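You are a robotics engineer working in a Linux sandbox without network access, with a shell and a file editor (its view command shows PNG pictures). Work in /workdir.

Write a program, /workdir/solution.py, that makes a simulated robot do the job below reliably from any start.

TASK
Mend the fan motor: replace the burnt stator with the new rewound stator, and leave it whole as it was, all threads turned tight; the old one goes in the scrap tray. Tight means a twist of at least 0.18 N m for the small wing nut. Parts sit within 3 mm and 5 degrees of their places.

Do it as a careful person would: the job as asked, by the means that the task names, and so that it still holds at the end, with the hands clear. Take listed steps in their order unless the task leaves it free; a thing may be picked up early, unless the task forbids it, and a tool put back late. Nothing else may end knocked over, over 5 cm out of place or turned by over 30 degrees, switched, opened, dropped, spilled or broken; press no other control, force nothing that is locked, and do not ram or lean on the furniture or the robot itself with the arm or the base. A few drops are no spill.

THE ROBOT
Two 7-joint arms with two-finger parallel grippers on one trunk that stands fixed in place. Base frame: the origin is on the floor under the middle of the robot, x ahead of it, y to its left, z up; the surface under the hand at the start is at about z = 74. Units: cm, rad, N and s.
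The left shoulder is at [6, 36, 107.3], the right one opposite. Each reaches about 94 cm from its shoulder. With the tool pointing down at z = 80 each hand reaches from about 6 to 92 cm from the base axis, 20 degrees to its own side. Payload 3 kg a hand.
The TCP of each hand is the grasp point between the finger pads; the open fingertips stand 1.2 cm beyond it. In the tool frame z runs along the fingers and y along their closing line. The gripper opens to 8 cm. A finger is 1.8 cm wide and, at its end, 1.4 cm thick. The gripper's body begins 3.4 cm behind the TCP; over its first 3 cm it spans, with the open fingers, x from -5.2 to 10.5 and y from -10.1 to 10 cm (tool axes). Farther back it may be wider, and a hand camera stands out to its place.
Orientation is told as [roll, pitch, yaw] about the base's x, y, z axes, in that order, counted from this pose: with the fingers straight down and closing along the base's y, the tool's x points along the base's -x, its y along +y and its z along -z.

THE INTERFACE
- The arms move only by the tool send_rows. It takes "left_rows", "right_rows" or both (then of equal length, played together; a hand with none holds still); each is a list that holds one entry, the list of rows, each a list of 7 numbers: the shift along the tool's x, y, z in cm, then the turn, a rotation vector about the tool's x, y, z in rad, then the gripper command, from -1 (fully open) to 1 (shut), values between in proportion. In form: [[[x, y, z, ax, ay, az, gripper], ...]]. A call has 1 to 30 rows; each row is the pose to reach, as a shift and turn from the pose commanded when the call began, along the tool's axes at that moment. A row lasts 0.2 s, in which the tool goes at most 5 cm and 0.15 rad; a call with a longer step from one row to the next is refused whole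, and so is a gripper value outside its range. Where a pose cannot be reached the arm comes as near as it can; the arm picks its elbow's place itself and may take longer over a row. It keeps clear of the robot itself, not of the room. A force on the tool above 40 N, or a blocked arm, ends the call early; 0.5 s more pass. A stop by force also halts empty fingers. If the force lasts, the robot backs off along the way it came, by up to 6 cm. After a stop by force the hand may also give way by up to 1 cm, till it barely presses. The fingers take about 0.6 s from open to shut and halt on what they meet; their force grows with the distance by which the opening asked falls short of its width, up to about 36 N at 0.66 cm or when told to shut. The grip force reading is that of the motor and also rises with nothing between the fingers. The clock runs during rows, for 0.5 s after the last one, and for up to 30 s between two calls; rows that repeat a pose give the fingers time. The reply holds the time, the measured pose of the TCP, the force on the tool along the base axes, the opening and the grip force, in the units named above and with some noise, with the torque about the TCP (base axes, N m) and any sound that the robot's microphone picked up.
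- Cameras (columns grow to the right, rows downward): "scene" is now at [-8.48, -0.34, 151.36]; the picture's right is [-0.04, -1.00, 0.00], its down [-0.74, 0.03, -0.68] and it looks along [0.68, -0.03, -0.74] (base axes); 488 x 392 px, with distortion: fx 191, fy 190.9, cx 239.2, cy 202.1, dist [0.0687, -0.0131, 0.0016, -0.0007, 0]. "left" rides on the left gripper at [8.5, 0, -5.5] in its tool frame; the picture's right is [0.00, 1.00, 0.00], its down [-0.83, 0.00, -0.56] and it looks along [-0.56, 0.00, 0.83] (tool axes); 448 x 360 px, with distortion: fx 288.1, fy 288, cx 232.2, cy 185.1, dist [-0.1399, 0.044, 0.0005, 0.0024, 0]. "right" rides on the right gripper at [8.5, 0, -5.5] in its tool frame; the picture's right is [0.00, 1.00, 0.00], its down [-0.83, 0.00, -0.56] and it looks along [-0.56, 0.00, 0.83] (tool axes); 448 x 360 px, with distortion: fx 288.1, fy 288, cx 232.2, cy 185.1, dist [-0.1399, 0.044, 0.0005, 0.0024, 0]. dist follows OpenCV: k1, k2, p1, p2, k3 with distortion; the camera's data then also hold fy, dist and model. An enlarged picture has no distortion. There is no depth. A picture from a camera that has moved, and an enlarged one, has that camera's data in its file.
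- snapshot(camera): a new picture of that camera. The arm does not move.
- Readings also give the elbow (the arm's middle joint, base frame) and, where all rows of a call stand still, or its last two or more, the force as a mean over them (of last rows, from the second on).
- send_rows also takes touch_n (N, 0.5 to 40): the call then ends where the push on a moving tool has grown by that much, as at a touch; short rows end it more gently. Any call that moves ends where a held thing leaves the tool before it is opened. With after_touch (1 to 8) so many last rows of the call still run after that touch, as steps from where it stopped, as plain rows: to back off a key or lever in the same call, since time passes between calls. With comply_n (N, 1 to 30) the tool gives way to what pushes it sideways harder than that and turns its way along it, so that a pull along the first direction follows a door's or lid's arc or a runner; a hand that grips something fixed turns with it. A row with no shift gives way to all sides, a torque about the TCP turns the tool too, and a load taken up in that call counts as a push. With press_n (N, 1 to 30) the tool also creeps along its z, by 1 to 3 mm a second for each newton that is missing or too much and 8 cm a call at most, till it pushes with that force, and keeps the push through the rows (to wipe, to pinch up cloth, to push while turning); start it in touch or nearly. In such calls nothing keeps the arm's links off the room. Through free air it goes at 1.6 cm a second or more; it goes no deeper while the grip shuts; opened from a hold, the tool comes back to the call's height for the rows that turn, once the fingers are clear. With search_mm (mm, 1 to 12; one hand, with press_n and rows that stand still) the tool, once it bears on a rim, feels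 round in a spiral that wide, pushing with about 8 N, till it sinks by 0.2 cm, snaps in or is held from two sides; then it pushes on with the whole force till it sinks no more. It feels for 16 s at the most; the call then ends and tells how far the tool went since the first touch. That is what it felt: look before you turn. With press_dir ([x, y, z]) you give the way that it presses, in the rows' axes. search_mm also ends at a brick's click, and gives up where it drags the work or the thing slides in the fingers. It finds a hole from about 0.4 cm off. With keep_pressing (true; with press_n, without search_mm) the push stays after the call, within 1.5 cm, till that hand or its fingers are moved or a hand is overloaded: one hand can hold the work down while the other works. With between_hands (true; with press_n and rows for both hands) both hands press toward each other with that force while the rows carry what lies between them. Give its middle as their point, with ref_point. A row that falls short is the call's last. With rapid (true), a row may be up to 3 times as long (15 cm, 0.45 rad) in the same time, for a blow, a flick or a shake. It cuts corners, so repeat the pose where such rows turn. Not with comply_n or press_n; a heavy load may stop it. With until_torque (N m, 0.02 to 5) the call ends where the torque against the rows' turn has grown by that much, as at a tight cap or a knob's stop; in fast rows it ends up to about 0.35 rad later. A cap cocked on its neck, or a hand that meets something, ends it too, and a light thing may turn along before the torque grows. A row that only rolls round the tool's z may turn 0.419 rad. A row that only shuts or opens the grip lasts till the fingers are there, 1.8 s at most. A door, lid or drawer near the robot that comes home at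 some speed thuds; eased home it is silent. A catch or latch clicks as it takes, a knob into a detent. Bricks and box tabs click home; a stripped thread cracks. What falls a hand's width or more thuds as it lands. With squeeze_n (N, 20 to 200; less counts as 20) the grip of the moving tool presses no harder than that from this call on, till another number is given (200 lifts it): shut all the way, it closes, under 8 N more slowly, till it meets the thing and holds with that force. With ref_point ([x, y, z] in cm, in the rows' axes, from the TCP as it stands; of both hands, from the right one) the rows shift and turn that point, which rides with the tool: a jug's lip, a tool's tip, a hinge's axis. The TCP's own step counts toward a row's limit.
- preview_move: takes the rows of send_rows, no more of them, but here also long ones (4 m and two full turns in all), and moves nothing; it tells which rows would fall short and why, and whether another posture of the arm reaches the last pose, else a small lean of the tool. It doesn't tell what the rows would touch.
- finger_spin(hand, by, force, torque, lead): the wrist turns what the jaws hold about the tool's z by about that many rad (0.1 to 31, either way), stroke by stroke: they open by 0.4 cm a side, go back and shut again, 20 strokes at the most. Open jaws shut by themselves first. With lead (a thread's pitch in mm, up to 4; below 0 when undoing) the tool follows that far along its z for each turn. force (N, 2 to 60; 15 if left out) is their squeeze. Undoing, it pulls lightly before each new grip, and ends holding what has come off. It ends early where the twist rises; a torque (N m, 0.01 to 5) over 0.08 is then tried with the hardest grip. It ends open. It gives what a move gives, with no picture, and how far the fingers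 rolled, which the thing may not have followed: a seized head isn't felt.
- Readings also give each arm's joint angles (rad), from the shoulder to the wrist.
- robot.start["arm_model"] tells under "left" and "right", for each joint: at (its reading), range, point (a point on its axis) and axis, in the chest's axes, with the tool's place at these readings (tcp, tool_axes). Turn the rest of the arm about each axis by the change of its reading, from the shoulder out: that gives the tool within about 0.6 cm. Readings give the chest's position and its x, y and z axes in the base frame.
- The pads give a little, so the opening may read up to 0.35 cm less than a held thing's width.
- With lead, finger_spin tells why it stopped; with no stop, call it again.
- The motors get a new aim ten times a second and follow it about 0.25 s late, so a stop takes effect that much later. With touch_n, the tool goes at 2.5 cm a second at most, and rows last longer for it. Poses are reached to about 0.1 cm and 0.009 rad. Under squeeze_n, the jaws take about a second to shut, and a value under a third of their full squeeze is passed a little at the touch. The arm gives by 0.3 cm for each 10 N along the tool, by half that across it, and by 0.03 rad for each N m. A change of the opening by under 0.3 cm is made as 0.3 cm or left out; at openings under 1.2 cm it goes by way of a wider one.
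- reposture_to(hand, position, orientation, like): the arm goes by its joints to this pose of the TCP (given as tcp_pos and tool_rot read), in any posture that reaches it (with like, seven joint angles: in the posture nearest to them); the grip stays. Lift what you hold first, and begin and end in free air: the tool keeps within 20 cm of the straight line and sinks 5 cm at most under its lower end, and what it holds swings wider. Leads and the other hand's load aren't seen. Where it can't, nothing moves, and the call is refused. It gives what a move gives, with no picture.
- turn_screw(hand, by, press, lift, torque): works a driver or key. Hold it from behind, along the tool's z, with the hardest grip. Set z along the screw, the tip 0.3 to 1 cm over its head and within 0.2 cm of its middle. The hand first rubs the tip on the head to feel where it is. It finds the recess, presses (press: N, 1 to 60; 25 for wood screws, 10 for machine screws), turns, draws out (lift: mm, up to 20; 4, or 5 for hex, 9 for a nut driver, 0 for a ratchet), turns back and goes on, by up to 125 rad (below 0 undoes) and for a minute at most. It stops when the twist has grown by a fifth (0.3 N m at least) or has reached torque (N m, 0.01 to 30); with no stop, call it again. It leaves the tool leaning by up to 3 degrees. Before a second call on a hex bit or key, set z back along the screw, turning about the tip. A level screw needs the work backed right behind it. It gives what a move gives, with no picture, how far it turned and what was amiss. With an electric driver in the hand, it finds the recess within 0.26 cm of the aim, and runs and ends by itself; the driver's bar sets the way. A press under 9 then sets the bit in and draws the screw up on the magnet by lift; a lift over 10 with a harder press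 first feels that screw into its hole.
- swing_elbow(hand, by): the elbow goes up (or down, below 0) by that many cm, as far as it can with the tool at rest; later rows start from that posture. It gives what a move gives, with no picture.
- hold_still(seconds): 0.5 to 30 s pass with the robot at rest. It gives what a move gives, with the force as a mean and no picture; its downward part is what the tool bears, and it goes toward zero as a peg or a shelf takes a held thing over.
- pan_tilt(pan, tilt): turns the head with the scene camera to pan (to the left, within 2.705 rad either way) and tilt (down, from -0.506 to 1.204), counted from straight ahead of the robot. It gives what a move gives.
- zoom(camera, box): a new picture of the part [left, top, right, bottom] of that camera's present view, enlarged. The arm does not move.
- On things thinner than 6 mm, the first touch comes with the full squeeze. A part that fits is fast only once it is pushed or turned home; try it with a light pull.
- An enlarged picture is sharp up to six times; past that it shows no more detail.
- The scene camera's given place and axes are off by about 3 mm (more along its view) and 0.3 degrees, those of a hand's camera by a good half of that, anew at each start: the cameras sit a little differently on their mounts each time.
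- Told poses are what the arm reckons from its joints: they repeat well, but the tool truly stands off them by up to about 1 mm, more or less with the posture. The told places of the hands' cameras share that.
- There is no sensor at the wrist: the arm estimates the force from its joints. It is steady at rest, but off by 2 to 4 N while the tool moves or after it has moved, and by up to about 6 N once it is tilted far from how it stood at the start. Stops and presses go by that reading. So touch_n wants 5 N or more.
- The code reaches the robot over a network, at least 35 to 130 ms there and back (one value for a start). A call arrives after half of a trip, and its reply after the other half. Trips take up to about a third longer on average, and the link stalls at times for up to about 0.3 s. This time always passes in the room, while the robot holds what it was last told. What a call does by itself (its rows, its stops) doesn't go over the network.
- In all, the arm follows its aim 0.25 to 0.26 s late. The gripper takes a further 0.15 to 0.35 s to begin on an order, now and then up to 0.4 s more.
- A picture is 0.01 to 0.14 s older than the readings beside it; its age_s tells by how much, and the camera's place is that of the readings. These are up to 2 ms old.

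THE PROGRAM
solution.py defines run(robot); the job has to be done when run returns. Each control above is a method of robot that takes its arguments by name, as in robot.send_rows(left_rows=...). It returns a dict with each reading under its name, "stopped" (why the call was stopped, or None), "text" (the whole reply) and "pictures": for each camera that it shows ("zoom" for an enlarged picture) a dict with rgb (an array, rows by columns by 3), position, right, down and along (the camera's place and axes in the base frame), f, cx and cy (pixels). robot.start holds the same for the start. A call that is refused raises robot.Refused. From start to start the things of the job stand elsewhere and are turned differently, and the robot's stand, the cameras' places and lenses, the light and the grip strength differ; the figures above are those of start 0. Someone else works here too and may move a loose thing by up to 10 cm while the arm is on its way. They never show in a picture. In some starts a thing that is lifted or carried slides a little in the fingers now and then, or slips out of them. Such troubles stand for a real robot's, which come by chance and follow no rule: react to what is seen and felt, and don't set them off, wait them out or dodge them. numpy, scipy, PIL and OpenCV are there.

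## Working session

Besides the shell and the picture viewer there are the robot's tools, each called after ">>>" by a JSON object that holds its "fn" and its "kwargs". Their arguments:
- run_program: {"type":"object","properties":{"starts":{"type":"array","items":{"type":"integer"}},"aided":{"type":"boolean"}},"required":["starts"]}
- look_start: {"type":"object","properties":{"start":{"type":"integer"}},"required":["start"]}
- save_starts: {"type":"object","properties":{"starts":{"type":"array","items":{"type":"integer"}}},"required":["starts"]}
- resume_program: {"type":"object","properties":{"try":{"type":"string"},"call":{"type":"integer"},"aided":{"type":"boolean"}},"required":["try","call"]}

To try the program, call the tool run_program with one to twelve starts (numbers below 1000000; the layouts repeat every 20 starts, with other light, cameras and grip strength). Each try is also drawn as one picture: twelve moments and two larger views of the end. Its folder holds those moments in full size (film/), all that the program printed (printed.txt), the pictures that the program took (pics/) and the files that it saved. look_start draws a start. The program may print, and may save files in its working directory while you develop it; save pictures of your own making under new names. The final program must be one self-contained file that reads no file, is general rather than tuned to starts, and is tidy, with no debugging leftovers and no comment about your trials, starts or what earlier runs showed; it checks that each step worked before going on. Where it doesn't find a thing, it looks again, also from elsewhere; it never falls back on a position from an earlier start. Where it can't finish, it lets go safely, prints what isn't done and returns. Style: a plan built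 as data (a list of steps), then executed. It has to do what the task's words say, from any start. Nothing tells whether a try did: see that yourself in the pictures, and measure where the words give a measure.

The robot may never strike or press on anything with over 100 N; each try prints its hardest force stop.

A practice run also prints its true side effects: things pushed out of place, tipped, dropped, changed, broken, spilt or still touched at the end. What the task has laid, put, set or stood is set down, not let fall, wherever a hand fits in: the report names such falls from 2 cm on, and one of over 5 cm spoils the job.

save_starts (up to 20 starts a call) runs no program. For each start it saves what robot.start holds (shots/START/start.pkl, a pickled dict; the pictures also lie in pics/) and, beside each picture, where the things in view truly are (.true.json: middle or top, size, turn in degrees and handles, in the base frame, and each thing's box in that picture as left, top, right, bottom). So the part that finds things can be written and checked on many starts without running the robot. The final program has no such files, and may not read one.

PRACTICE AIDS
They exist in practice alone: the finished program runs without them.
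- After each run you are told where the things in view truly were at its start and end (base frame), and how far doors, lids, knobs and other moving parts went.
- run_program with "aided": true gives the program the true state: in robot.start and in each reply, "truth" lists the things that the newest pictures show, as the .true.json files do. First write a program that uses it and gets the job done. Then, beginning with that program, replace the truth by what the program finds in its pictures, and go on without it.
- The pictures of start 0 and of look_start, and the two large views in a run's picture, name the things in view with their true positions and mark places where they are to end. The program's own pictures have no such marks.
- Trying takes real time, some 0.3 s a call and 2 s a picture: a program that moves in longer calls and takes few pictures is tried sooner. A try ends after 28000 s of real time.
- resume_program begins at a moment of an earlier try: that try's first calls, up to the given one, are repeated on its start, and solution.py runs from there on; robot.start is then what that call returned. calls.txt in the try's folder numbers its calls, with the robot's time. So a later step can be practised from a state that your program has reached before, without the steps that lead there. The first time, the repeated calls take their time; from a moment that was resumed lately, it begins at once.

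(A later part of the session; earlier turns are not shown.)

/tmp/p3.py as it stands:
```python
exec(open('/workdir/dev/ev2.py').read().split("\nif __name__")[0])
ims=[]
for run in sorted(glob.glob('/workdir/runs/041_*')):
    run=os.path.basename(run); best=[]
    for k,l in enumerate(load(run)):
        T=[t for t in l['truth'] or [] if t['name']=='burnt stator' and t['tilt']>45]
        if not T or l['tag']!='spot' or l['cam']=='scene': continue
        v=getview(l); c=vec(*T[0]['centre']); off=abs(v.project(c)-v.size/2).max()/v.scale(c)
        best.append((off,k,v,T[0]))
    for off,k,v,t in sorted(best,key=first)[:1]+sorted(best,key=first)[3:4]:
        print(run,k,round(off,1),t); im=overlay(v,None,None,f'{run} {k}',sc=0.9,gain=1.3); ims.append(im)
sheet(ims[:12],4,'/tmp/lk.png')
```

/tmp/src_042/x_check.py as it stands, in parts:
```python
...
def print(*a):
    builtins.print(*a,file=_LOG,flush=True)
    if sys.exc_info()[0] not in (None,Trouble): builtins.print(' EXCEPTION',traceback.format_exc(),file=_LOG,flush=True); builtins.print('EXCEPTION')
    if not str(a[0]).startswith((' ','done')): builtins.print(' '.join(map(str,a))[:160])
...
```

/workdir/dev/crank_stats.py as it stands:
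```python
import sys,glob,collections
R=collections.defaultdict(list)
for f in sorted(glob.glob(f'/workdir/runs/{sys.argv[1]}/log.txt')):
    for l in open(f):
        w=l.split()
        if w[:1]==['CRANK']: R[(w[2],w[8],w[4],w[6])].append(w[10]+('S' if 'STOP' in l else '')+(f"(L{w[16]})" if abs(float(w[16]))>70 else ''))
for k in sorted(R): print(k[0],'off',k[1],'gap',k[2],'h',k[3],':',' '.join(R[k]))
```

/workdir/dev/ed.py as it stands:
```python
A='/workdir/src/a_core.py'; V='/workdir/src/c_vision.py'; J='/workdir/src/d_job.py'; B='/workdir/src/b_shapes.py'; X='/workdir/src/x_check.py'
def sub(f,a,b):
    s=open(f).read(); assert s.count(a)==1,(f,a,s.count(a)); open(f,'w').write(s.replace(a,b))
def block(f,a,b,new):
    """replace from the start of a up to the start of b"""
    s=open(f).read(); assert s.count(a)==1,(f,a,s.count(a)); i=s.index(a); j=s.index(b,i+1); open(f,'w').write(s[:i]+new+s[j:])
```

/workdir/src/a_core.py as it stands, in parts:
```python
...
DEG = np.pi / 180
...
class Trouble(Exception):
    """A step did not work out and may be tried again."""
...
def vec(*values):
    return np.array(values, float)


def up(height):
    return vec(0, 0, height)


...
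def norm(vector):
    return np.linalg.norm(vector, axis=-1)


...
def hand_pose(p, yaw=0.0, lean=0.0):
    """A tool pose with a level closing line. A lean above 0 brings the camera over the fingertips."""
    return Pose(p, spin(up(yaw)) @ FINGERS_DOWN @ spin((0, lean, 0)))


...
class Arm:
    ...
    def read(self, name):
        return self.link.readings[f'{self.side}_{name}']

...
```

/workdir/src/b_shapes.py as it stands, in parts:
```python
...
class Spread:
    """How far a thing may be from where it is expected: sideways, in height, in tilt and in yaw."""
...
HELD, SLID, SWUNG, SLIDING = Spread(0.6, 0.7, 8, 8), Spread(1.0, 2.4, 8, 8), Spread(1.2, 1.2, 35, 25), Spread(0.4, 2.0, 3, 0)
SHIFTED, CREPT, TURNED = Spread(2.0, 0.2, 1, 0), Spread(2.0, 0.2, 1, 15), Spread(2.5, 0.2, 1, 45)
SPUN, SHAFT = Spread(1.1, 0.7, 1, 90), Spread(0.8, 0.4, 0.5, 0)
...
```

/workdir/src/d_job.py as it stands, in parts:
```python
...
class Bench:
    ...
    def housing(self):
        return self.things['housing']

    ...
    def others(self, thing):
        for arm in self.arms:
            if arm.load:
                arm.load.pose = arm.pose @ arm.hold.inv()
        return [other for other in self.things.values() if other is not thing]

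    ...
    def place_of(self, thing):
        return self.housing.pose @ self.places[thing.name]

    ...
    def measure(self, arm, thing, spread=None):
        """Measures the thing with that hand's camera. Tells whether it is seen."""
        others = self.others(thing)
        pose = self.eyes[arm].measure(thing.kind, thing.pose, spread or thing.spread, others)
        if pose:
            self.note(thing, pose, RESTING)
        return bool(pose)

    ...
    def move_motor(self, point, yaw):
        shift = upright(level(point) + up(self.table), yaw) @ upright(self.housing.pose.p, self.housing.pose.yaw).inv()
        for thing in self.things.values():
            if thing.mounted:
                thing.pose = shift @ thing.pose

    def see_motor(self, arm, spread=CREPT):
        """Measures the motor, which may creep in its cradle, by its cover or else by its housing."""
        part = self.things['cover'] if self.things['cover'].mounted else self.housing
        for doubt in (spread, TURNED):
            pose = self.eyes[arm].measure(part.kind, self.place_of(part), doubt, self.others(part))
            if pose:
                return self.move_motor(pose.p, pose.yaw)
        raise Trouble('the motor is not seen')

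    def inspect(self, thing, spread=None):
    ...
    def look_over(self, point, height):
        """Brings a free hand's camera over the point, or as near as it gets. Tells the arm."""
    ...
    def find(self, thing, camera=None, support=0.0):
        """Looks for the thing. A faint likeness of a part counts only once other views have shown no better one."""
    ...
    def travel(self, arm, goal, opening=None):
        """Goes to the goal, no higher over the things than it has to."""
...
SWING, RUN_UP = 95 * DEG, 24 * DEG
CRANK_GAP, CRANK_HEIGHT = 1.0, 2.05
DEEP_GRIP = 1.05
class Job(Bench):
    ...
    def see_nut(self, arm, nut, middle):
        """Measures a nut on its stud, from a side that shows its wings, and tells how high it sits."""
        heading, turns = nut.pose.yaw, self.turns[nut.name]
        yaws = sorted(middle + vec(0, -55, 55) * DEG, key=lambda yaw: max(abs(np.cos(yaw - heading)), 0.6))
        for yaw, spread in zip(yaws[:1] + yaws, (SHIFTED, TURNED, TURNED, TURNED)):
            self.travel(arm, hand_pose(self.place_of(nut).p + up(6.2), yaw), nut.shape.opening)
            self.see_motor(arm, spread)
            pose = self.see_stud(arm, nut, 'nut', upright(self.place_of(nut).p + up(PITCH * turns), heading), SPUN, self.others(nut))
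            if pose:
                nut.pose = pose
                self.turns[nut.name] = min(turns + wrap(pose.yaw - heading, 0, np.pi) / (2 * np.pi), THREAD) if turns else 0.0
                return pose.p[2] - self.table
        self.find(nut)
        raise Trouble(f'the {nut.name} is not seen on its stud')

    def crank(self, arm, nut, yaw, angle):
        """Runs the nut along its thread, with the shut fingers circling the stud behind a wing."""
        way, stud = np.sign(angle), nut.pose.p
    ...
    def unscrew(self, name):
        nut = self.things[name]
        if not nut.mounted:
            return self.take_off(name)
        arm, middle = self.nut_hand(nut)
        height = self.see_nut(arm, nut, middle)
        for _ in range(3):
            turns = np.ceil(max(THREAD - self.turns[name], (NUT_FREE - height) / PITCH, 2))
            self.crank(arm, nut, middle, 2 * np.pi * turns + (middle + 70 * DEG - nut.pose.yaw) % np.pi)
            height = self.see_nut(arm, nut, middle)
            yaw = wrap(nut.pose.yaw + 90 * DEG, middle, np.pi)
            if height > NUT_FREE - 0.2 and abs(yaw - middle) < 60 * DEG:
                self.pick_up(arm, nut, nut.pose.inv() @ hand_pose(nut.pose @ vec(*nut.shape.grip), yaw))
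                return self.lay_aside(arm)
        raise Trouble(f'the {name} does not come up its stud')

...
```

>>> {"fn": "run_program", "kwargs": {"starts": [92,96,79,97,83,85], "aided": true}}

```text
start 92: the program ran to its end; ended at 1566 s after 914 calls; force stops 0; side effects: none; picture: runs/049_start92/film.png
truly, at the start (base frame, cm): rewound stator middle [48.9, 17.4, 79.8], turned 15.0 degrees; top cover middle [54.4, 0.0, 81.7], turned -90.0 degrees; clip-on capacitor middle [52.6, -1.5, 86.8], turned -120.0 degrees; small wing nut middle [61.5, 0.0, 83.4], turned -90.0 degrees; small wing nut middle [49.5, 6.9, 83.4], turned -90.0 degrees; small wing nut middle [49.5, -6.9, 83.4], turned -90.0 degrees; burnt stator middle [53.5, 0.0, 82.8], turned -90.0 degrees; scrap top [58.5, -32.0, 74.4], turned -90.0 degrees; motor leaflet middle [80.2, 4.1, 87.3], turned -86.0 degrees; stator rest block middle [58.5, 30.0, 75.3], turned -90.0 degrees; scrap tray middle [58.5, -32.0, 75.5], turned -90.0 degrees; motor housing middle [53.5, 0.0, 80.0], turned -90.0 degrees
truly, at the end (base frame, cm): rewound stator middle [41.9, 20.4, 79.9], turned 14.0 degrees; top cover middle [54.1, -0.3, 81.7], turned -92.0 degrees; clip-on capacitor middle [43.6, 32.5, 76.6], turned -91.0 degrees; small wing nut middle [61.1, -0.4, 83.9], turned 51.0 degrees; small wing nut middle [49.4, 6.9, 83.9], turned 139.0 degrees; small wing nut middle [48.9, -7.0, 83.9], turned 122.0 degrees; burnt stator middle [53.1, -0.2, 82.8], turned -92.0 degrees; scrap top [58.5, -32.0, 74.4], turned -90.0 degrees; motor housing middle [53.2, -0.2, 80.0], turned -92.0 degrees; scrap tray middle [58.5, -32.0, 75.5], turned -90.0 degrees; motor leaflet middle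 [80.2, 4.1, 87.3], turned -86.0 degrees; stator rest block middle [58.5, 30.0, 75.3], turned -90.0 degrees

start 96: the program ran to its end; ended at 1412 s after 820 calls; force stops 1, the hardest at 61 N; side effects: none; picture: runs/049_start96/film.png
truly, at the start (base frame, cm): rewound stator middle [57.5, 21.5, 79.8], turned 177.0 degrees; top cover middle [44.5, 5.0, 81.7], turned -90.0 degrees; clip-on capacitor middle [42.6, 3.5, 86.8], turned -120.0 degrees; small wing nut middle [51.5, 5.0, 83.4], turned -90.0 degrees; small wing nut middle [39.5, 11.9, 83.4], turned -90.0 degrees; small wing nut middle [39.5, -1.9, 83.4], turned -90.0 degrees; burnt stator middle [43.5, 5.0, 82.8], turned -90.0 degrees; scrap top [48.5, -27.0, 74.4], turned -90.0 degrees; stator rest block middle [48.5, 35.0, 75.3], turned -90.0 degrees; scrap tray middle [48.5, -27.0, 75.5], turned -90.0 degrees; motor housing middle [43.5, 5.0, 80.0], turned -90.0 degrees; motor leaflet middle [75.6, 11.5, 87.3], turned -86.0 degrees
truly, at the end (base frame, cm): rewound stator middle [57.5, 21.5, 79.8], turned 177.0 degrees; top cover middle [44.8, 4.6, 81.7], turned -114.0 degrees; clip-on capacitor middle [35.2, 21.2, 76.6], turned -92.0 degrees; small wing nut middle [51.2, 1.7, 83.9], turned -43.0 degrees; small wing nut middle [43.0, 12.9, 83.8], turned 100.0 degrees; small wing nut middle [37.5, 0.2, 83.9], turned 90.0 degrees; burnt stator middle [43.9, 4.9, 82.8], turned -113.0 degrees; scrap top [48.5, -27.0, 74.4], turned -90.0 degrees; motor housing middle [43.9, 4.9, 80.0], turned -114.0 degrees; stator rest block middle [48.5, 35.0, 75.3], turned -90.0 degrees; scrap tray middle [48.5, -27.0, 75.5], turned -90.0 degrees; motor leaflet middle [75.6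, 11.5, 87.3], turned -86.0 degrees

start 79: the program ran to its end; ended at 1528 s after 930 calls; force stops 0; side effects: none; picture: runs/049_start79/film.png
truly, at the start (base frame, cm): rewound stator middle [44.2, 16.5, 79.8], turned 175.0 degrees; top cover middle [44.4, 0.0, 81.7], turned -90.0 degrees; clip-on capacitor middle [42.6, -1.5, 86.8], turned -120.0 degrees; small wing nut middle [51.5, 0.0, 83.4], turned -90.0 degrees; small wing nut middle [39.5, -6.9, 83.4], turned -90.0 degrees; burnt stator middle [43.5, 0.0, 82.8], turned -90.0 degrees; scrap top [48.5, -32.0, 74.4], turned -90.0 degrees; motor leaflet middle [74.4, 6.6, 87.3], turned -94.0 degrees; stator rest block middle [48.5, 30.0, 75.3], turned -90.0 degrees; scrap tray middle [48.5, -32.0, 75.5], turned -90.0 degrees; motor housing middle [43.5, 0.0, 80.0], turned -90.0 degrees
truly, at the end (base frame, cm): rewound stator middle [44.2, 16.5, 79.8], turned 175.0 degrees; top cover middle [44.1, -0.2, 81.7], turned -91.0 degrees; clip-on capacitor middle [37.9, 38.0, 76.6], turned -90.0 degrees; small wing nut middle [51.1, -0.2, 83.9], turned 61.0 degrees; small wing nut middle [39.2, 6.9, 83.9], turned -178.0 degrees; small wing nut middle [39.0, -7.0, 83.9], turned 112.0 degrees; burnt stator middle [43.1, -0.1, 82.8], turned -91.0 degrees; scrap top [48.5, -32.0, 74.4], turned -90.0 degrees; motor housing middle [43.1, -0.1, 80.0], turned -91.0 degrees; scrap tray middle [48.5, -32.0, 75.5], turned -90.0 degrees; stator rest block middle [48.5, 30.0, 75.3], turned -90.0 degrees; motor leaflet middle [74.4, 6.6, 87.3], turned -94.0 degrees

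start 97: the program ran to its end; ended at 1473 s after 892 calls; force stops 0; side effects: none; picture: runs/049_start97/film.png
truly, at the start (base frame, cm): rewound stator middle [44.5, 16.0, 79.8], turned 26.0 degrees; top cover middle [54.4, -5.0, 81.7], turned -90.0 degrees; clip-on capacitor middle [52.6, -6.5, 86.8], turned -120.0 degrees; small wing nut middle [61.5, -5.0, 83.4], turned -90.0 degrees; small wing nut middle [49.5, 1.9, 83.4], turned -90.0 degrees; small wing nut middle [49.5, -11.9, 83.4], turned -90.0 degrees; burnt stator middle [53.5, -5.0, 82.8], turned -90.0 degrees; scrap top [58.5, -37.0, 74.4], turned -90.0 degrees; motor housing middle [53.5, -5.0, 80.0], turned -90.0 degrees; stator rest block middle [58.5, 25.0, 75.3], turned -90.0 degrees; scrap tray middle [58.5, -37.0, 75.5], turned -90.0 degrees; motor leaflet middle [83.4, -6.5, 87.3], turned -93.0 degrees
truly, at the end (base frame, cm): rewound stator middle [44.5, 16.0, 79.8], turned 26.0 degrees; top cover middle [54.1, -5.0, 81.7], turned -92.0 degrees; clip-on capacitor middle [43.6, 29.6, 76.6], turned -89.0 degrees; small wing nut middle [61.1, -5.2, 83.9], turned 54.0 degrees; small wing nut middle [49.3, 2.1, 83.9], turned 166.0 degrees; small wing nut middle [48.9, -11.7, 83.9], turned 111.0 degrees; burnt stator middle [53.1, -4.9, 82.8], turned -92.0 degrees; scrap top [58.5, -37.0, 74.4], turned -90.0 degrees; motor housing middle [53.1, -4.9, 80.0], turned -92.0 degrees; scrap tray middle [58.5, -37.0, 75.5], turned -90.0 degrees; motor leaflet middle [83.4, -6.5, 87.3], turned -93.0 degrees; stator rest block middle [58.5, 25.0, 75.3], turned -90.0 degrees

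start 83: the program ran to its end; ended at 1516 s after 902 calls; force stops 0; side effects: none; picture: runs/049_start83/film.png
truly, at the start (base frame, cm): rewound stator middle [61.0, 21.8, 81.7], turned -83.0 degrees; top cover middle [59.4, -5.0, 81.7], turned -90.0 degrees; clip-on capacitor middle [57.6, -6.5, 86.8], turned -120.0 degrees; small wing nut middle [66.5, -5.0, 83.4], turned -90.0 degrees; small wing nut middle [54.5, 1.9, 83.4], turned -90.0 degrees; small wing nut middle [54.5, -11.9, 83.4], turned -90.0 degrees; burnt stator middle [58.5, -5.0, 82.8], turned -90.0 degrees; scrap top [63.5, -37.0, 74.4], turned -90.0 degrees; stator rest block middle [61.0, 21.8, 75.3], turned -83.0 degrees; motor housing middle [58.5, -5.0, 80.0], turned -90.0 degrees; scrap tray middle [63.5, -37.0, 75.5], turned -90.0 degrees
truly, at the end (base frame, cm): rewound stator middle [61.0, 21.8, 81.7], turned -83.0 degrees; top cover middle [59.0, -5.2, 81.7], turned -93.0 degrees; clip-on capacitor middle [47.2, 10.3, 76.6], turned -61.0 degrees; small wing nut middle [66.1, -5.5, 83.9], turned 62.0 degrees; small wing nut middle [54.5, 2.0, 83.9], turned 158.0 degrees; small wing nut middle [53.8, -11.8, 83.9], turned 105.0 degrees; burnt stator middle [58.1, -5.1, 82.8], turned -93.0 degrees; scrap top [63.5, -37.0, 74.4], turned -90.0 degrees; motor housing middle [58.1, -5.1, 80.0], turned -93.0 degrees; scrap tray middle [63.5, -37.0, 75.5], turned -90.0 degrees; stator rest block middle [61.0, 21.8, 75.3], turned -83.0 degrees; motor leaflet middle [90.8, -4.5, 87.3], turned -86.0 degrees

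start 85: the program ran to its end; ended at 1562 s after 899 calls; force stops 0; side effects: none; picture: runs/049_start85/film.png
truly, at the start (base frame, cm): rewound stator middle [65.4, 18.7, 81.7], turned -115.0 degrees; top cover middle [59.4, -5.0, 81.7], turned -90.0 degrees; clip-on capacitor middle [57.6, -6.5, 86.8], turned -120.0 degrees; small wing nut middle [66.5, -5.0, 83.4], turned -90.0 degrees; small wing nut middle [54.5, 1.9, 83.4], turned -90.0 degrees; small wing nut middle [54.5, -11.9, 83.4], turned -90.0 degrees; burnt stator middle [58.5, -5.0, 82.8], turned -90.0 degrees; scrap top [63.5, -37.0, 74.4], turned -90.0 degrees; stator rest block middle [65.4, 18.7, 75.3], turned -115.0 degrees; motor housing middle [58.5, -5.0, 80.0], turned -90.0 degrees; scrap tray middle [63.5, -37.0, 75.5], turned -90.0 degrees; motor leaflet middle [89.0, -1.2, 87.3], turned -102.0 degrees
truly, at the end (base frame, cm): rewound stator middle [65.4, 18.7, 81.7], turned -115.0 degrees; top cover middle [59.7, -5.0, 81.7], turned -98.0 degrees; clip-on capacitor middle [49.3, 12.9, 76.6], turned -90.0 degrees; small wing nut middle [66.7, -5.9, 83.9], turned -137.0 degrees; small wing nut middle [55.7, 2.5, 83.9], turned 60.0 degrees; small wing nut middle [53.9, -11.2, 83.9], turned 112.0 degrees; burnt stator middle [58.8, -4.8, 82.8], turned -99.0 degrees; scrap top [63.5, -37.0, 74.4], turned -90.0 degrees; motor housing middle [58.8, -4.8, 80.0], turned -98.0 degrees; scrap tray middle [63.5, -37.0, 75.5], turned -90.0 degrees; stator rest block middle [65.4, 18.7, 75.3], turned -115.0 degrees; motor leaflet middle [89.0, -1.2, 87.3], turned -102.0 degrees
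```

```bash
cd /workdir; python dev/crank_stats.py '049_*'
```

```text
down off 0.25 gap 1.0 h 1.85 : 0.34 0.26 0.43 0.02 0.24 0.44 0.04 0.27 0.30 0.20 0.15 0.10 0.40 0.03 0.27 0.05 0.17 0.04 0.03 0.17 0.21 0.20 0.56 0.49 0.07 0.09 0.10 0.18
down off 0.25 gap 1.0 h 2.05 : 0.08 0.10 0.28 0.10 0.12 0.09 0.09 0.17 0.11 0.06 0.10 0.26 0.52 0.14 0.13 0.08 0.38 0.08 0.22 0.23 0.04 0.10 0.00 0.06 0.41 0.11
down off 0.25 gap 1.1 h 1.75 : 0.10 0.03 0.57 0.10 0.05 0.12 0.11 0.05 0.14 0.12 0.06 0.14 0.05 0.30 0.04 0.23 0.10 0.17 0.15 0.18 0.07 0.09 0.10 0.18 0.32 0.16
down off 0.25 gap 1.1 h 1.95 : 0.06 0.05 0.12 0.31 0.13 0.26 0.10 0.11 0.15 0.11 0.10 0.13 0.04 0.06 0.06 0.06 0.07 0.15 0.12 0.16 0.22 0.23 0.05 0.08 0.08 0.02 0.01
down off 0.25 gap 1.2 h 1.85 : 0.07 0.15 0.12 0.04 0.10 0.07 0.06 0.05 0.10 0.10 0.10 0.02 0.10 0.11 0.06 0.35 0.22 0.05 0.13 0.04 0.03 0.13 0.06 0.15
down off 0.25 gap 1.2 h 2.05 : 0.06 0.17 0.03 0.07 0.14 0.04 0.01 0.08 0.04 0.03 0.02 0.13 0.04 0.07 0.14 0.11 0.08 0.20 0.24 0.11 0.10 0.09 0.14 0.01 0.03 0.15
free off 0.25 gap 1.0 h 1.85 : 0.17 0.05 0.06 0.07 0.05 0.10 0.03 0.04 0.08 0.05 0.09 0.16 0.02 0.01 0.05 0.07 0.15 0.20 0.10 0.06 0.10 0.07 0.04 0.05 0.05 0.06 0.04 0.05
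free off 0.25 gap 1.0 h 2.05 : 0.07 0.05 0.07 0.40 0.06 0.11 0.02 0.14 0.06 0.04 0.03 0.02 0.05 0.02 0.15 0.06 0.07 0.03 0.31 0.10 0.15 0.04 0.03 0.03 0.20 0.02 0.05
free off 0.25 gap 1.1 h 1.75 : 0.06 0.07 0.01 0.10 0.04 0.05 0.05 0.06 0.10 0.12 0.07 0.05 0.05 0.10 0.09 0.16 0.05 0.06 0.03 0.06 0.03 0.02 0.03 0.02 0.02 0.04
free off 0.25 gap 1.1 h 1.95 : 0.05 0.11 0.06 0.04 0.01 0.03 0.04 0.04 0.01 0.04 0.09 0.23 0.01 0.04 0.02 0.06 0.02 0.03 0.05 0.07 0.15 0.20 0.05 0.02 0.05 0.03 0.02
free off 0.25 gap 1.2 h 1.85 : 0.05 0.06 0.02 0.04 0.06 0.03 0.06 0.03 0.05 0.10 0.11 0.08 0.05 0.03 0.05 0.03 0.06 0.04 0.05 0.05 0.06 0.08 0.05 0.10
free off 0.25 gap 1.2 h 2.05 : 0.06 0.11 0.04 0.15 0.06 0.06 0.02 0.01 0.07 0.05 0.07 0.04 0.10 0.04 0.07 0.05 0.05 0.06 0.05 0.03 0.18 0.08 0.04 0.08 0.07 0.06
up off 0.25 gap 1.0 h 1.85 : 0.17 0.12 0.29 0.11 0.39 0.14 0.10 0.34 0.03 0.07 0.02 0.15 0.04 0.09 0.05 0.05 0.38 0.05 0.18 0.04 0.07 0.19 0.06 0.07 0.04 0.05 0.32 0.10
up off 0.25 gap 1.0 h 2.05 : 0.09 0.08 0.08 0.06 0.05 0.03 0.07 0.10 0.18 0.08 0.19 0.12 0.09 0.08 0.03 0.06 0.05 0.07 0.33 0.24 0.37 0.10 0.06 0.14 0.03 0.02
up off 0.25 gap 1.1 h 1.75 : 0.03 0.08 0.12 0.14 0.08 0.10 0.09 0.09 0.12 0.04 0.12 0.38 0.01 0.08 0.07 0.04 0.06 0.31 0.14 0.05 0.13 0.08 0.13 0.04 0.08 0.07
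up off 0.25 gap 1.1 h 1.95 : 0.08 0.05 0.08 0.09 0.08 0.11 0.05 0.04 0.11 0.07 0.02 0.08 0.09 0.06 0.03 0.12 0.03 0.02 0.09 0.06 0.06 0.04 0.07 0.03 0.09 0.05 0.06
up off 0.25 gap 1.2 h 1.85 : 0.06 0.04 0.02 0.04 0.03 0.04 0.03 0.10 0.09 0.06 0.02 0.05 0.06 0.07 0.06 0.01 0.06 0.03 0.05 0.09 0.01 0.11 0.02 0.08
up off 0.25 gap 1.2 h 2.05 : 0.04 0.04 0.06 0.05 0.01 0.02 0.06 0.05 0.03 0.06 0.00 0.04 0.05 0.03 0.10 0.07 0.04 0.09 0.01 0.15 0.09 0.02 0.02 0.03 0.05 0.03
```

```bash
cd /workdir; grep -B7 -A3 'GONE' runs/049_start96/log.txt | cut -c1-190 | sed 's/  */ /g' | head -30; grep -h CRANK runs/049_*/log.txt | awk '{k=$3" "$5" "$7; s=($3=="down")?-$17:$17; n[k]++; m[k]+=s; q[k]+=s*s} END{for(k in n) printf "%s lag %.0f sd %.0f\n",k,m[k]/n[k],sqrt(q[k]/n[k]-(m[k]/n[k])^2)}' | sort
```

```text
 #181 917.7 l spot nut NONE -0.01 p=[34.69 18.14 74.6 ] yaw 113 tilt 88.1 d=[0.69 1.94 0.63] 2.5s w=7.99 ERR [-7.16 6.32 -9.17] yaw 8.8 truetilt 0 BAD
 #182 917.7 l spot nut NONE 0.18 p=[45.63 6.36 83.05] yaw 55 tilt 91.1 d=[ 2.03 -0.24 0.67] 2.2s w=7.99 ERR [-6.12 3.83 -0.87] yaw 18.7 truetilt 0 BAD
 #183 917.7 l spot nut NONE 0.03 p=[33.98 4.59 74.66] yaw -114 tilt 92.2 d=[-0.02 -2.01 0.69] 1.9s w=7.99 ERR [-2.52 4.94 -9.27] yaw -60.9 truetilt 0 BAD
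 #184 917.7 l spot nut ok 0.40 p=[36.69 20.02 74.79] yaw 113 tilt 108.2 d=[-2.11 -0.98 0.82] 2.7s w=7.99 ERR [-6.46 7.54 -9.29] yaw 8.5 truetilt 0 BAD
 #185 917.7 l spot nut NONE 0.16 p=[49.78 9.38 79.94] yaw 131 tilt 100.8 d=[ 1.38 -2.02 0.77] 2.6s w=7.99 ERR [-1.98 6.89 -4.13] yaw -84.7 truetilt 0 BAD
 #186 917.7 l spot nut ok 0.55 p=[37.65 -0.41 82.37] yaw 128 tilt 0.3 d=[-1.15 -2.21 -0. ] 2.8s w=7.99 ERR [ 0.25 -0.01 -0.63] yaw 0.5 truetilt 0 BAD
 FOUND second nut rel=[-5.92 -5.16 8.4 ] r=7.9 tilt 0 mounted False
 GONE second nut the second nut is not seen on its stud
done: 22 stress second nut t=965.7 calls=567
done: 23 stress second nut t=965.7 calls=567
 HOME left [ 0.51 -0.74 -0.6 2.72 -0.44 1.1 0.24]
down 1.0 1.85 lag -34 sd 12
down 1.0 2.05 lag -29 sd 13
down 1.1 1.75 lag -29 sd 22
down 1.1 1.95 lag -32 sd 14
down 1.2 1.85 lag -30 sd 14
down 1.2 2.05 lag -28 sd 14
free 1.0 1.85 lag -10 sd 13
free 1.0 2.05 lag -10 sd 14
free 1.1 1.75 lag -7 sd 9
free 1.1 1.95 lag -14 sd 12
free 1.2 1.85 lag -15 sd 12
free 1.2 2.05 lag -22 sd 18
up 1.0 1.85 lag -26 sd 15
up 1.0 2.05 lag -29 sd 17
up 1.1 1.75 lag -27 sd 18
up 1.1 1.95 lag -31 sd 15
up 1.2 1.85 lag -28 sd 18
up 1.2 2.05 lag -22 sd 15
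```

```bash
cd /workdir && grep -n -E 'passed its limit' -B3 -A12 runs/049_start96/log.txt | cut -c1-200 | sed 's/  */ /g' | head -30
```

```text
232- #158 877.9 l measure cover ok 0.69 p=[43.26 4.96 79.25] yaw -1 tilt 0.4 d=[-0.04 0.03 0.07] 0.1s w=4.62 ERR [0.08 0.05 0.05] yaw -0.2 truetilt 0
233- #159 877.9 l measure nut ok 0.62 p=[39.38 12.05 83.09] yaw 58 tilt 0.2 d=[-0.02 0.08 0.01] 0.2s w=4.62 ERR [ 0.08 0.05 -0.01] yaw -0.1 truetilt 0
234- CRANK secon free gap 1.0 height 2.05 off 0.25 moved 0.15 dz 0.20 z 9.11 lag -21 motor -1 dir 153 
235: 889.1 l [] p=[41.67 12.35 85.61] yaw=-61.1 F=[0.7 0.3 5.4] w=0.07 stopped in row 30 (left hand): the force on the tool passed its limit at 61 N (the reading
236- #160 893.6 l measure cover ok 0.64 p=[43.65 4.71 79.26] yaw -1 tilt 0.2 d=[ 0.39 -0.25 0.09] 0.1s w=4.59 ERR [0.08 0.29 0.06] yaw 18.6 truetilt 0
237- #161 893.6 l measure nut NONE 0.20 p=[39.45 13.02 82.51] yaw 66 tilt 0.0 d=[-0.37 1.29 -0.26] 0.2s w=4.59 ERR [-2.85 0.42 -0.39] yaw -38.2 truetilt 0 BAD
238- #162 894.9 l measure cover ok 0.72 p=[43.63 4.75 79.25] yaw -2 tilt 0.2 d=[-0.02 0.04 0.08] 0.2s w=4.59 ERR [0.06 0.31 0.05] yaw 17.7 truetilt 0
239- #163 894.9 l measure nut NONE 0.15 p=[40.53 11.3 82.89] yaw 33 tilt 0.1 d=[ 0.62 -0.53 0.12] 0.2s w=4.59 ERR [-1.77 -1.3 -0.01] yaw -71.0 truetilt 0 BAD
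240- #164 898.7 l measure cover ok 0.74 p=[43.67 4.73 79.26] yaw -4 tilt 0.2 d=[ 0.04 -0.01 0.09] 0.3s w=4.59 ERR [0.1 0.28 0.06] yaw 16.4 truetilt 0
241- #165 898.7 l measure nut NONE 0.31 p=[40.92 12.68 83.02] yaw 47 tilt 0.0 d=[0.8 0.78 0.25] 0.2s w=4.59 ERR [-1.38 0.08 0.12] yaw -56.9 truetilt 0 BAD
242- #166 904.6 l measure cover ok 0.72 p=[43.58 4.74 79.23] yaw 3 tilt 0.3 d=[-0.09 0.01 0.05] 0.3s w=4.59 ERR [0.02 0.38 0.02] yaw 22.6 truetilt 0
243- #167 904.6 l measure nut NONE 0.30 p=[39.57 11.56 82.63] yaw 59 tilt 0.2 d=[ 0.3 0.08 -0.14] 0.2s w=4.59 ERR [-2.73 -1.04 -0.27] yaw -44.5 truetilt 0 BAD
244- #169 917.7 l spot nut NONE 0.07 p=[50.36 30.16 74.86] yaw 146 tilt 115.0 d=[ 0.36 -0.44 0.88] 2.7s w=7.99 ERR [ 7.81 16.79 -9.32] yaw 41.7 truetilt 0 BAD
245- #170 917.7 l spot nut NONE 0.26 p=[55.8 -1.43 74.96] yaw -168 tilt 123.8 d=[0.19 1.57 0.98] 2.5s w=7.99 ERR [ 4.97 -4.03 -9.44] yaw -23.7 truetilt 0 BAD
246- #171 917.7 l spot nut NONE 0.12 p=[44.38 30.68 74.64] yaw 75 tilt 86.7 d=[-2.02 -2.32 0.67] 2.6s w=7.99 ERR [ 2.75 18.68 -9.1 ] yaw -28.9 truetilt 0 BAD
247- #172 917.7 l spot nut NONE -0.04 p=[51.89 31.6 74.79] yaw 22 tilt 115.8 d=[ 1.49 -3.4 0.81] 2.4s w=7.99 ERR [ 8.9 19.42 -9.4 ] yaw -81.6 truetilt 0 BAD
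```

```bash
cd /workdir && for f in runs/040_*/log.txt; do python - "$f" <<'E'
import sys,re
L=open(sys.argv[1]).read().split('done: 8 ')[1].split('done: 11 ')[0].split('done: ')
out=[]
for part,mid in zip(L,(60,0,-60)):
    m=[(float(z),float(y)) for z,y in re.findall(r'measure nut ok \S+ p=\[.*?\s(\S+?)\s*\] yaw (\S+)',part)]
    out.append([round((y+90-mid+90)%180-90) for z,y in m if 82.85<z<83.4][:2])
print(out,end=' ')
E
done; echo
python - <<'E'
exec(open('dev/ed.py').read())
sub(J,'''        for doubt in (spread, TURNED):
            pose = self.eyes[arm].measure(part.kind, self.place_of(part), doubt, self.others(part))
            if pose:
                return self.move_motor(pose.p, pose.yaw)
        raise Trouble('the motor is not seen')
''','''        pose = self.eyes[arm].measure(part.kind, self.place_of(part), spread, self.others(part))
        if not pose:
            raise Trouble('the motor is not seen')
        self.move_motor(pose.p, pose.yaw)
''')
sub(J,'''        yaws = sorted(middle + vec(0, -55, 55) * DEG, key=lambda yaw: max(abs(np.cos(yaw - heading)), 0.6))
        for yaw, spread in zip(yaws[:1] + yaws, (SHIFTED, TURNED, TURNED, TURNED)):
            self.travel(arm, hand_pose(self.place_of(nut).p + up(6.2), yaw), nut.shape.opening)
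            self.see_motor(arm, spread)
''','''        for yaw in sorted(middle + vec(0, -55, 55) * DEG, key=lambda yaw: max(abs(np.cos(yaw - heading)), 0.6)):
            self.travel(arm, hand_pose(self.place_of(nut).p + up(6.2), yaw), nut.shape.opening)
            self.see_motor(arm, SHIFTED)
''')
sub(J,'''                return pose.p[2] - self.table
        self.find(nut)
''','''                return pose.p[2] - self.table
        expected = self.place_of(nut).p
        self.see_motor(self.look_over(self.housing.pose.p, 23), TURNED)
        if norm(self.place_of(nut).p - expected) < 0.7:
            self.find(nut)
''')
sub(B,"Spread(2.5, 0.2, 1, 45)","Spread(2.5, 0.2, 1, 55)")
sub(J,"CRANK_GAP, CRANK_HEIGHT = 1.0, 2.05","CRANK_GAP, CRANK_HEIGHT = 1.2, 1.9")
E
```

```text
[[-34], [-30], [-30]] [[-35], [-28], [-33]] [[-34], [-32], [-30]] [[-31], [-31], [-30]] [[-33], [-31], [-30]] [[-31], [-33], [-29]] [[-33], [-33], [-30]] [[15, -32], [-30], [-29]] [[-32], [-34], [-32]] [[-34], [-35], [-37]] [[-31], [-28], [-29]] [[-32], [-32], [-28]] 
```

```bash
cd /workdir && python - <<'E'
exec(open('dev/ed.py').read())
sub(J,"(middle + 70 * DEG - nut.pose.yaw)","(middle + 78 * DEG - nut.pose.yaw)")
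E
cat dev/lk.py | head -50; python /tmp/p3.py | cut -c1-330
```

```text
"""lk.py run idx... : draw recorded looks with their fits"""
import sys
exec(open('/workdir/dev/data.py').read())
def getview(l):
    pic=dict(l['pic'],rgb=cv2.imdecode(l['pic']['rgb'],1))
    v=View(pic,[(Pose(p,R),s) for p,R,s in l['screens']]); v.pose.p=l['eye']; return v
if __name__=='__main__':
    ims=[]; run=None
    for a in sys.argv[1:]:
        if 'start' in a: run=a; L=load(run); continue
        l=L[int(a)]; v=getview(l)
        ims.append(overlay(v,OUTLINES.get(l.get('kind')),Pose(l['p'],l['R']) if 'kind' in l else None,f"{run[4:]} {a} {l.get('kind','')} {l.get('score',0):.2f}",sc=float(os.environ.get('SC',1)),gain=1.0,col=(0,255,0) if l.get('ok') else (0,0,255)))
    sheet(ims,int(os.environ.get('COLS',3)),'/tmp/lk.png')
041_start60 270 3.4 {'name': 'burnt stator', 'centre': [53.1, -31.1, 77.5], 'size': [10.4, 10.4, 11.7], 'yaw': 12.0, 'tilt': 115, 'foot_top_z': [69.9, 85.0]}
041_start60 436 10.1 {'name': 'burnt stator', 'centre': [53.1, -31.1, 77.5], 'size': [10.4, 10.4, 11.7], 'yaw': 12.0, 'tilt': 115, 'foot_top_z': [69.9, 85.0]}
041_start61 167 1.4 {'name': 'burnt stator', 'centre': [55.0, -13.2, 77.3], 'size': [10.4, 10.4, 11.7], 'yaw': -62.0, 'tilt': 117, 'foot_top_z': [69.5, 85.0]}
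041_start61 325 2.2 {'name': 'burnt stator', 'centre': [55.0, -13.2, 77.3], 'size': [10.4, 10.4, 11.7], 'yaw': -62.0, 'tilt': 117, 'foot_top_z': [69.5, 85.0]}
041_start62 493 1.3 {'name': 'burnt stator', 'centre': [57.8, -17.5, 77.3], 'size': [10.4, 10.4, 11.7], 'yaw': 14.0, 'tilt': 117, 'foot_top_z': [68.2, 86.4]}
041_start62 380 2.5 {'name': 'burnt stator', 'centre': [57.8, -17.5, 77.3], 'size': [10.4, 10.4, 11.7], 'yaw': 14.0, 'tilt': 117, 'foot_top_z': [68.2, 86.4]}
041_start63 546 0.8 {'name': 'burnt stator', 'centre': [63.5, -30.9, 77.3], 'size': [10.4, 10.4, 11.7], 'yaw': -4.0, 'tilt': 117, 'foot_top_z': [69.6, 84.9]}
041_start63 369 2.3 {'name': 'burnt stator', 'centre': [63.5, -30.9, 77.3], 'size': [10.4, 10.4, 11.7], 'yaw': -4.0, 'tilt': 117, 'foot_top_z': [69.6, 84.9]}
041_start65 422 8.0 {'name': 'burnt stator', 'centre': [68.4, -31.5, 77.3], 'size': [10.4, 10.4, 11.7], 'yaw': 59.0, 'tilt': 117, 'foot_top_z': [68.1, 86.4]}
041_start65 179 8.7 {'name': 'burnt stator', 'centre': [68.4, -31.5, 77.3], 'size': [10.4, 10.4, 11.7], 'yaw': 59.0, 'tilt': 117, 'foot_top_z': [68.1, 86.4]}
041_start66 162 0.7 {'name': 'burnt stator', 'centre': [58.5, -21.0, 77.3], 'size': [10.4, 10.4, 11.7], 'yaw': 2.0, 'tilt': 117, 'foot_top_z': [69.5, 85.0]}
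041_start66 399 1.7 {'name': 'burnt stator', 'centre': [58.5, -21.0, 77.3], 'size': [10.4, 10.4, 11.7], 'yaw': 2.0, 'tilt': 117, 'foot_top_z': [69.5, 85.0]}
041_start67 164 1.2 {'name': 'burnt stator', 'centre': [67.9, -13.2, 77.3], 'size': [10.4, 10.4, 11.7], 'yaw': 24.0, 'tilt': 117, 'foot_top_z': [68.1, 86.5]}
041_start67 512 1.9 {'name': 'burnt stator', 'centre': [67.9, -13.2, 77.3], 'size': [10.4, 10.4, 11.7], 'yaw': 24.0, 'tilt': 117, 'foot_top_z': [68.1, 86.5]}
```

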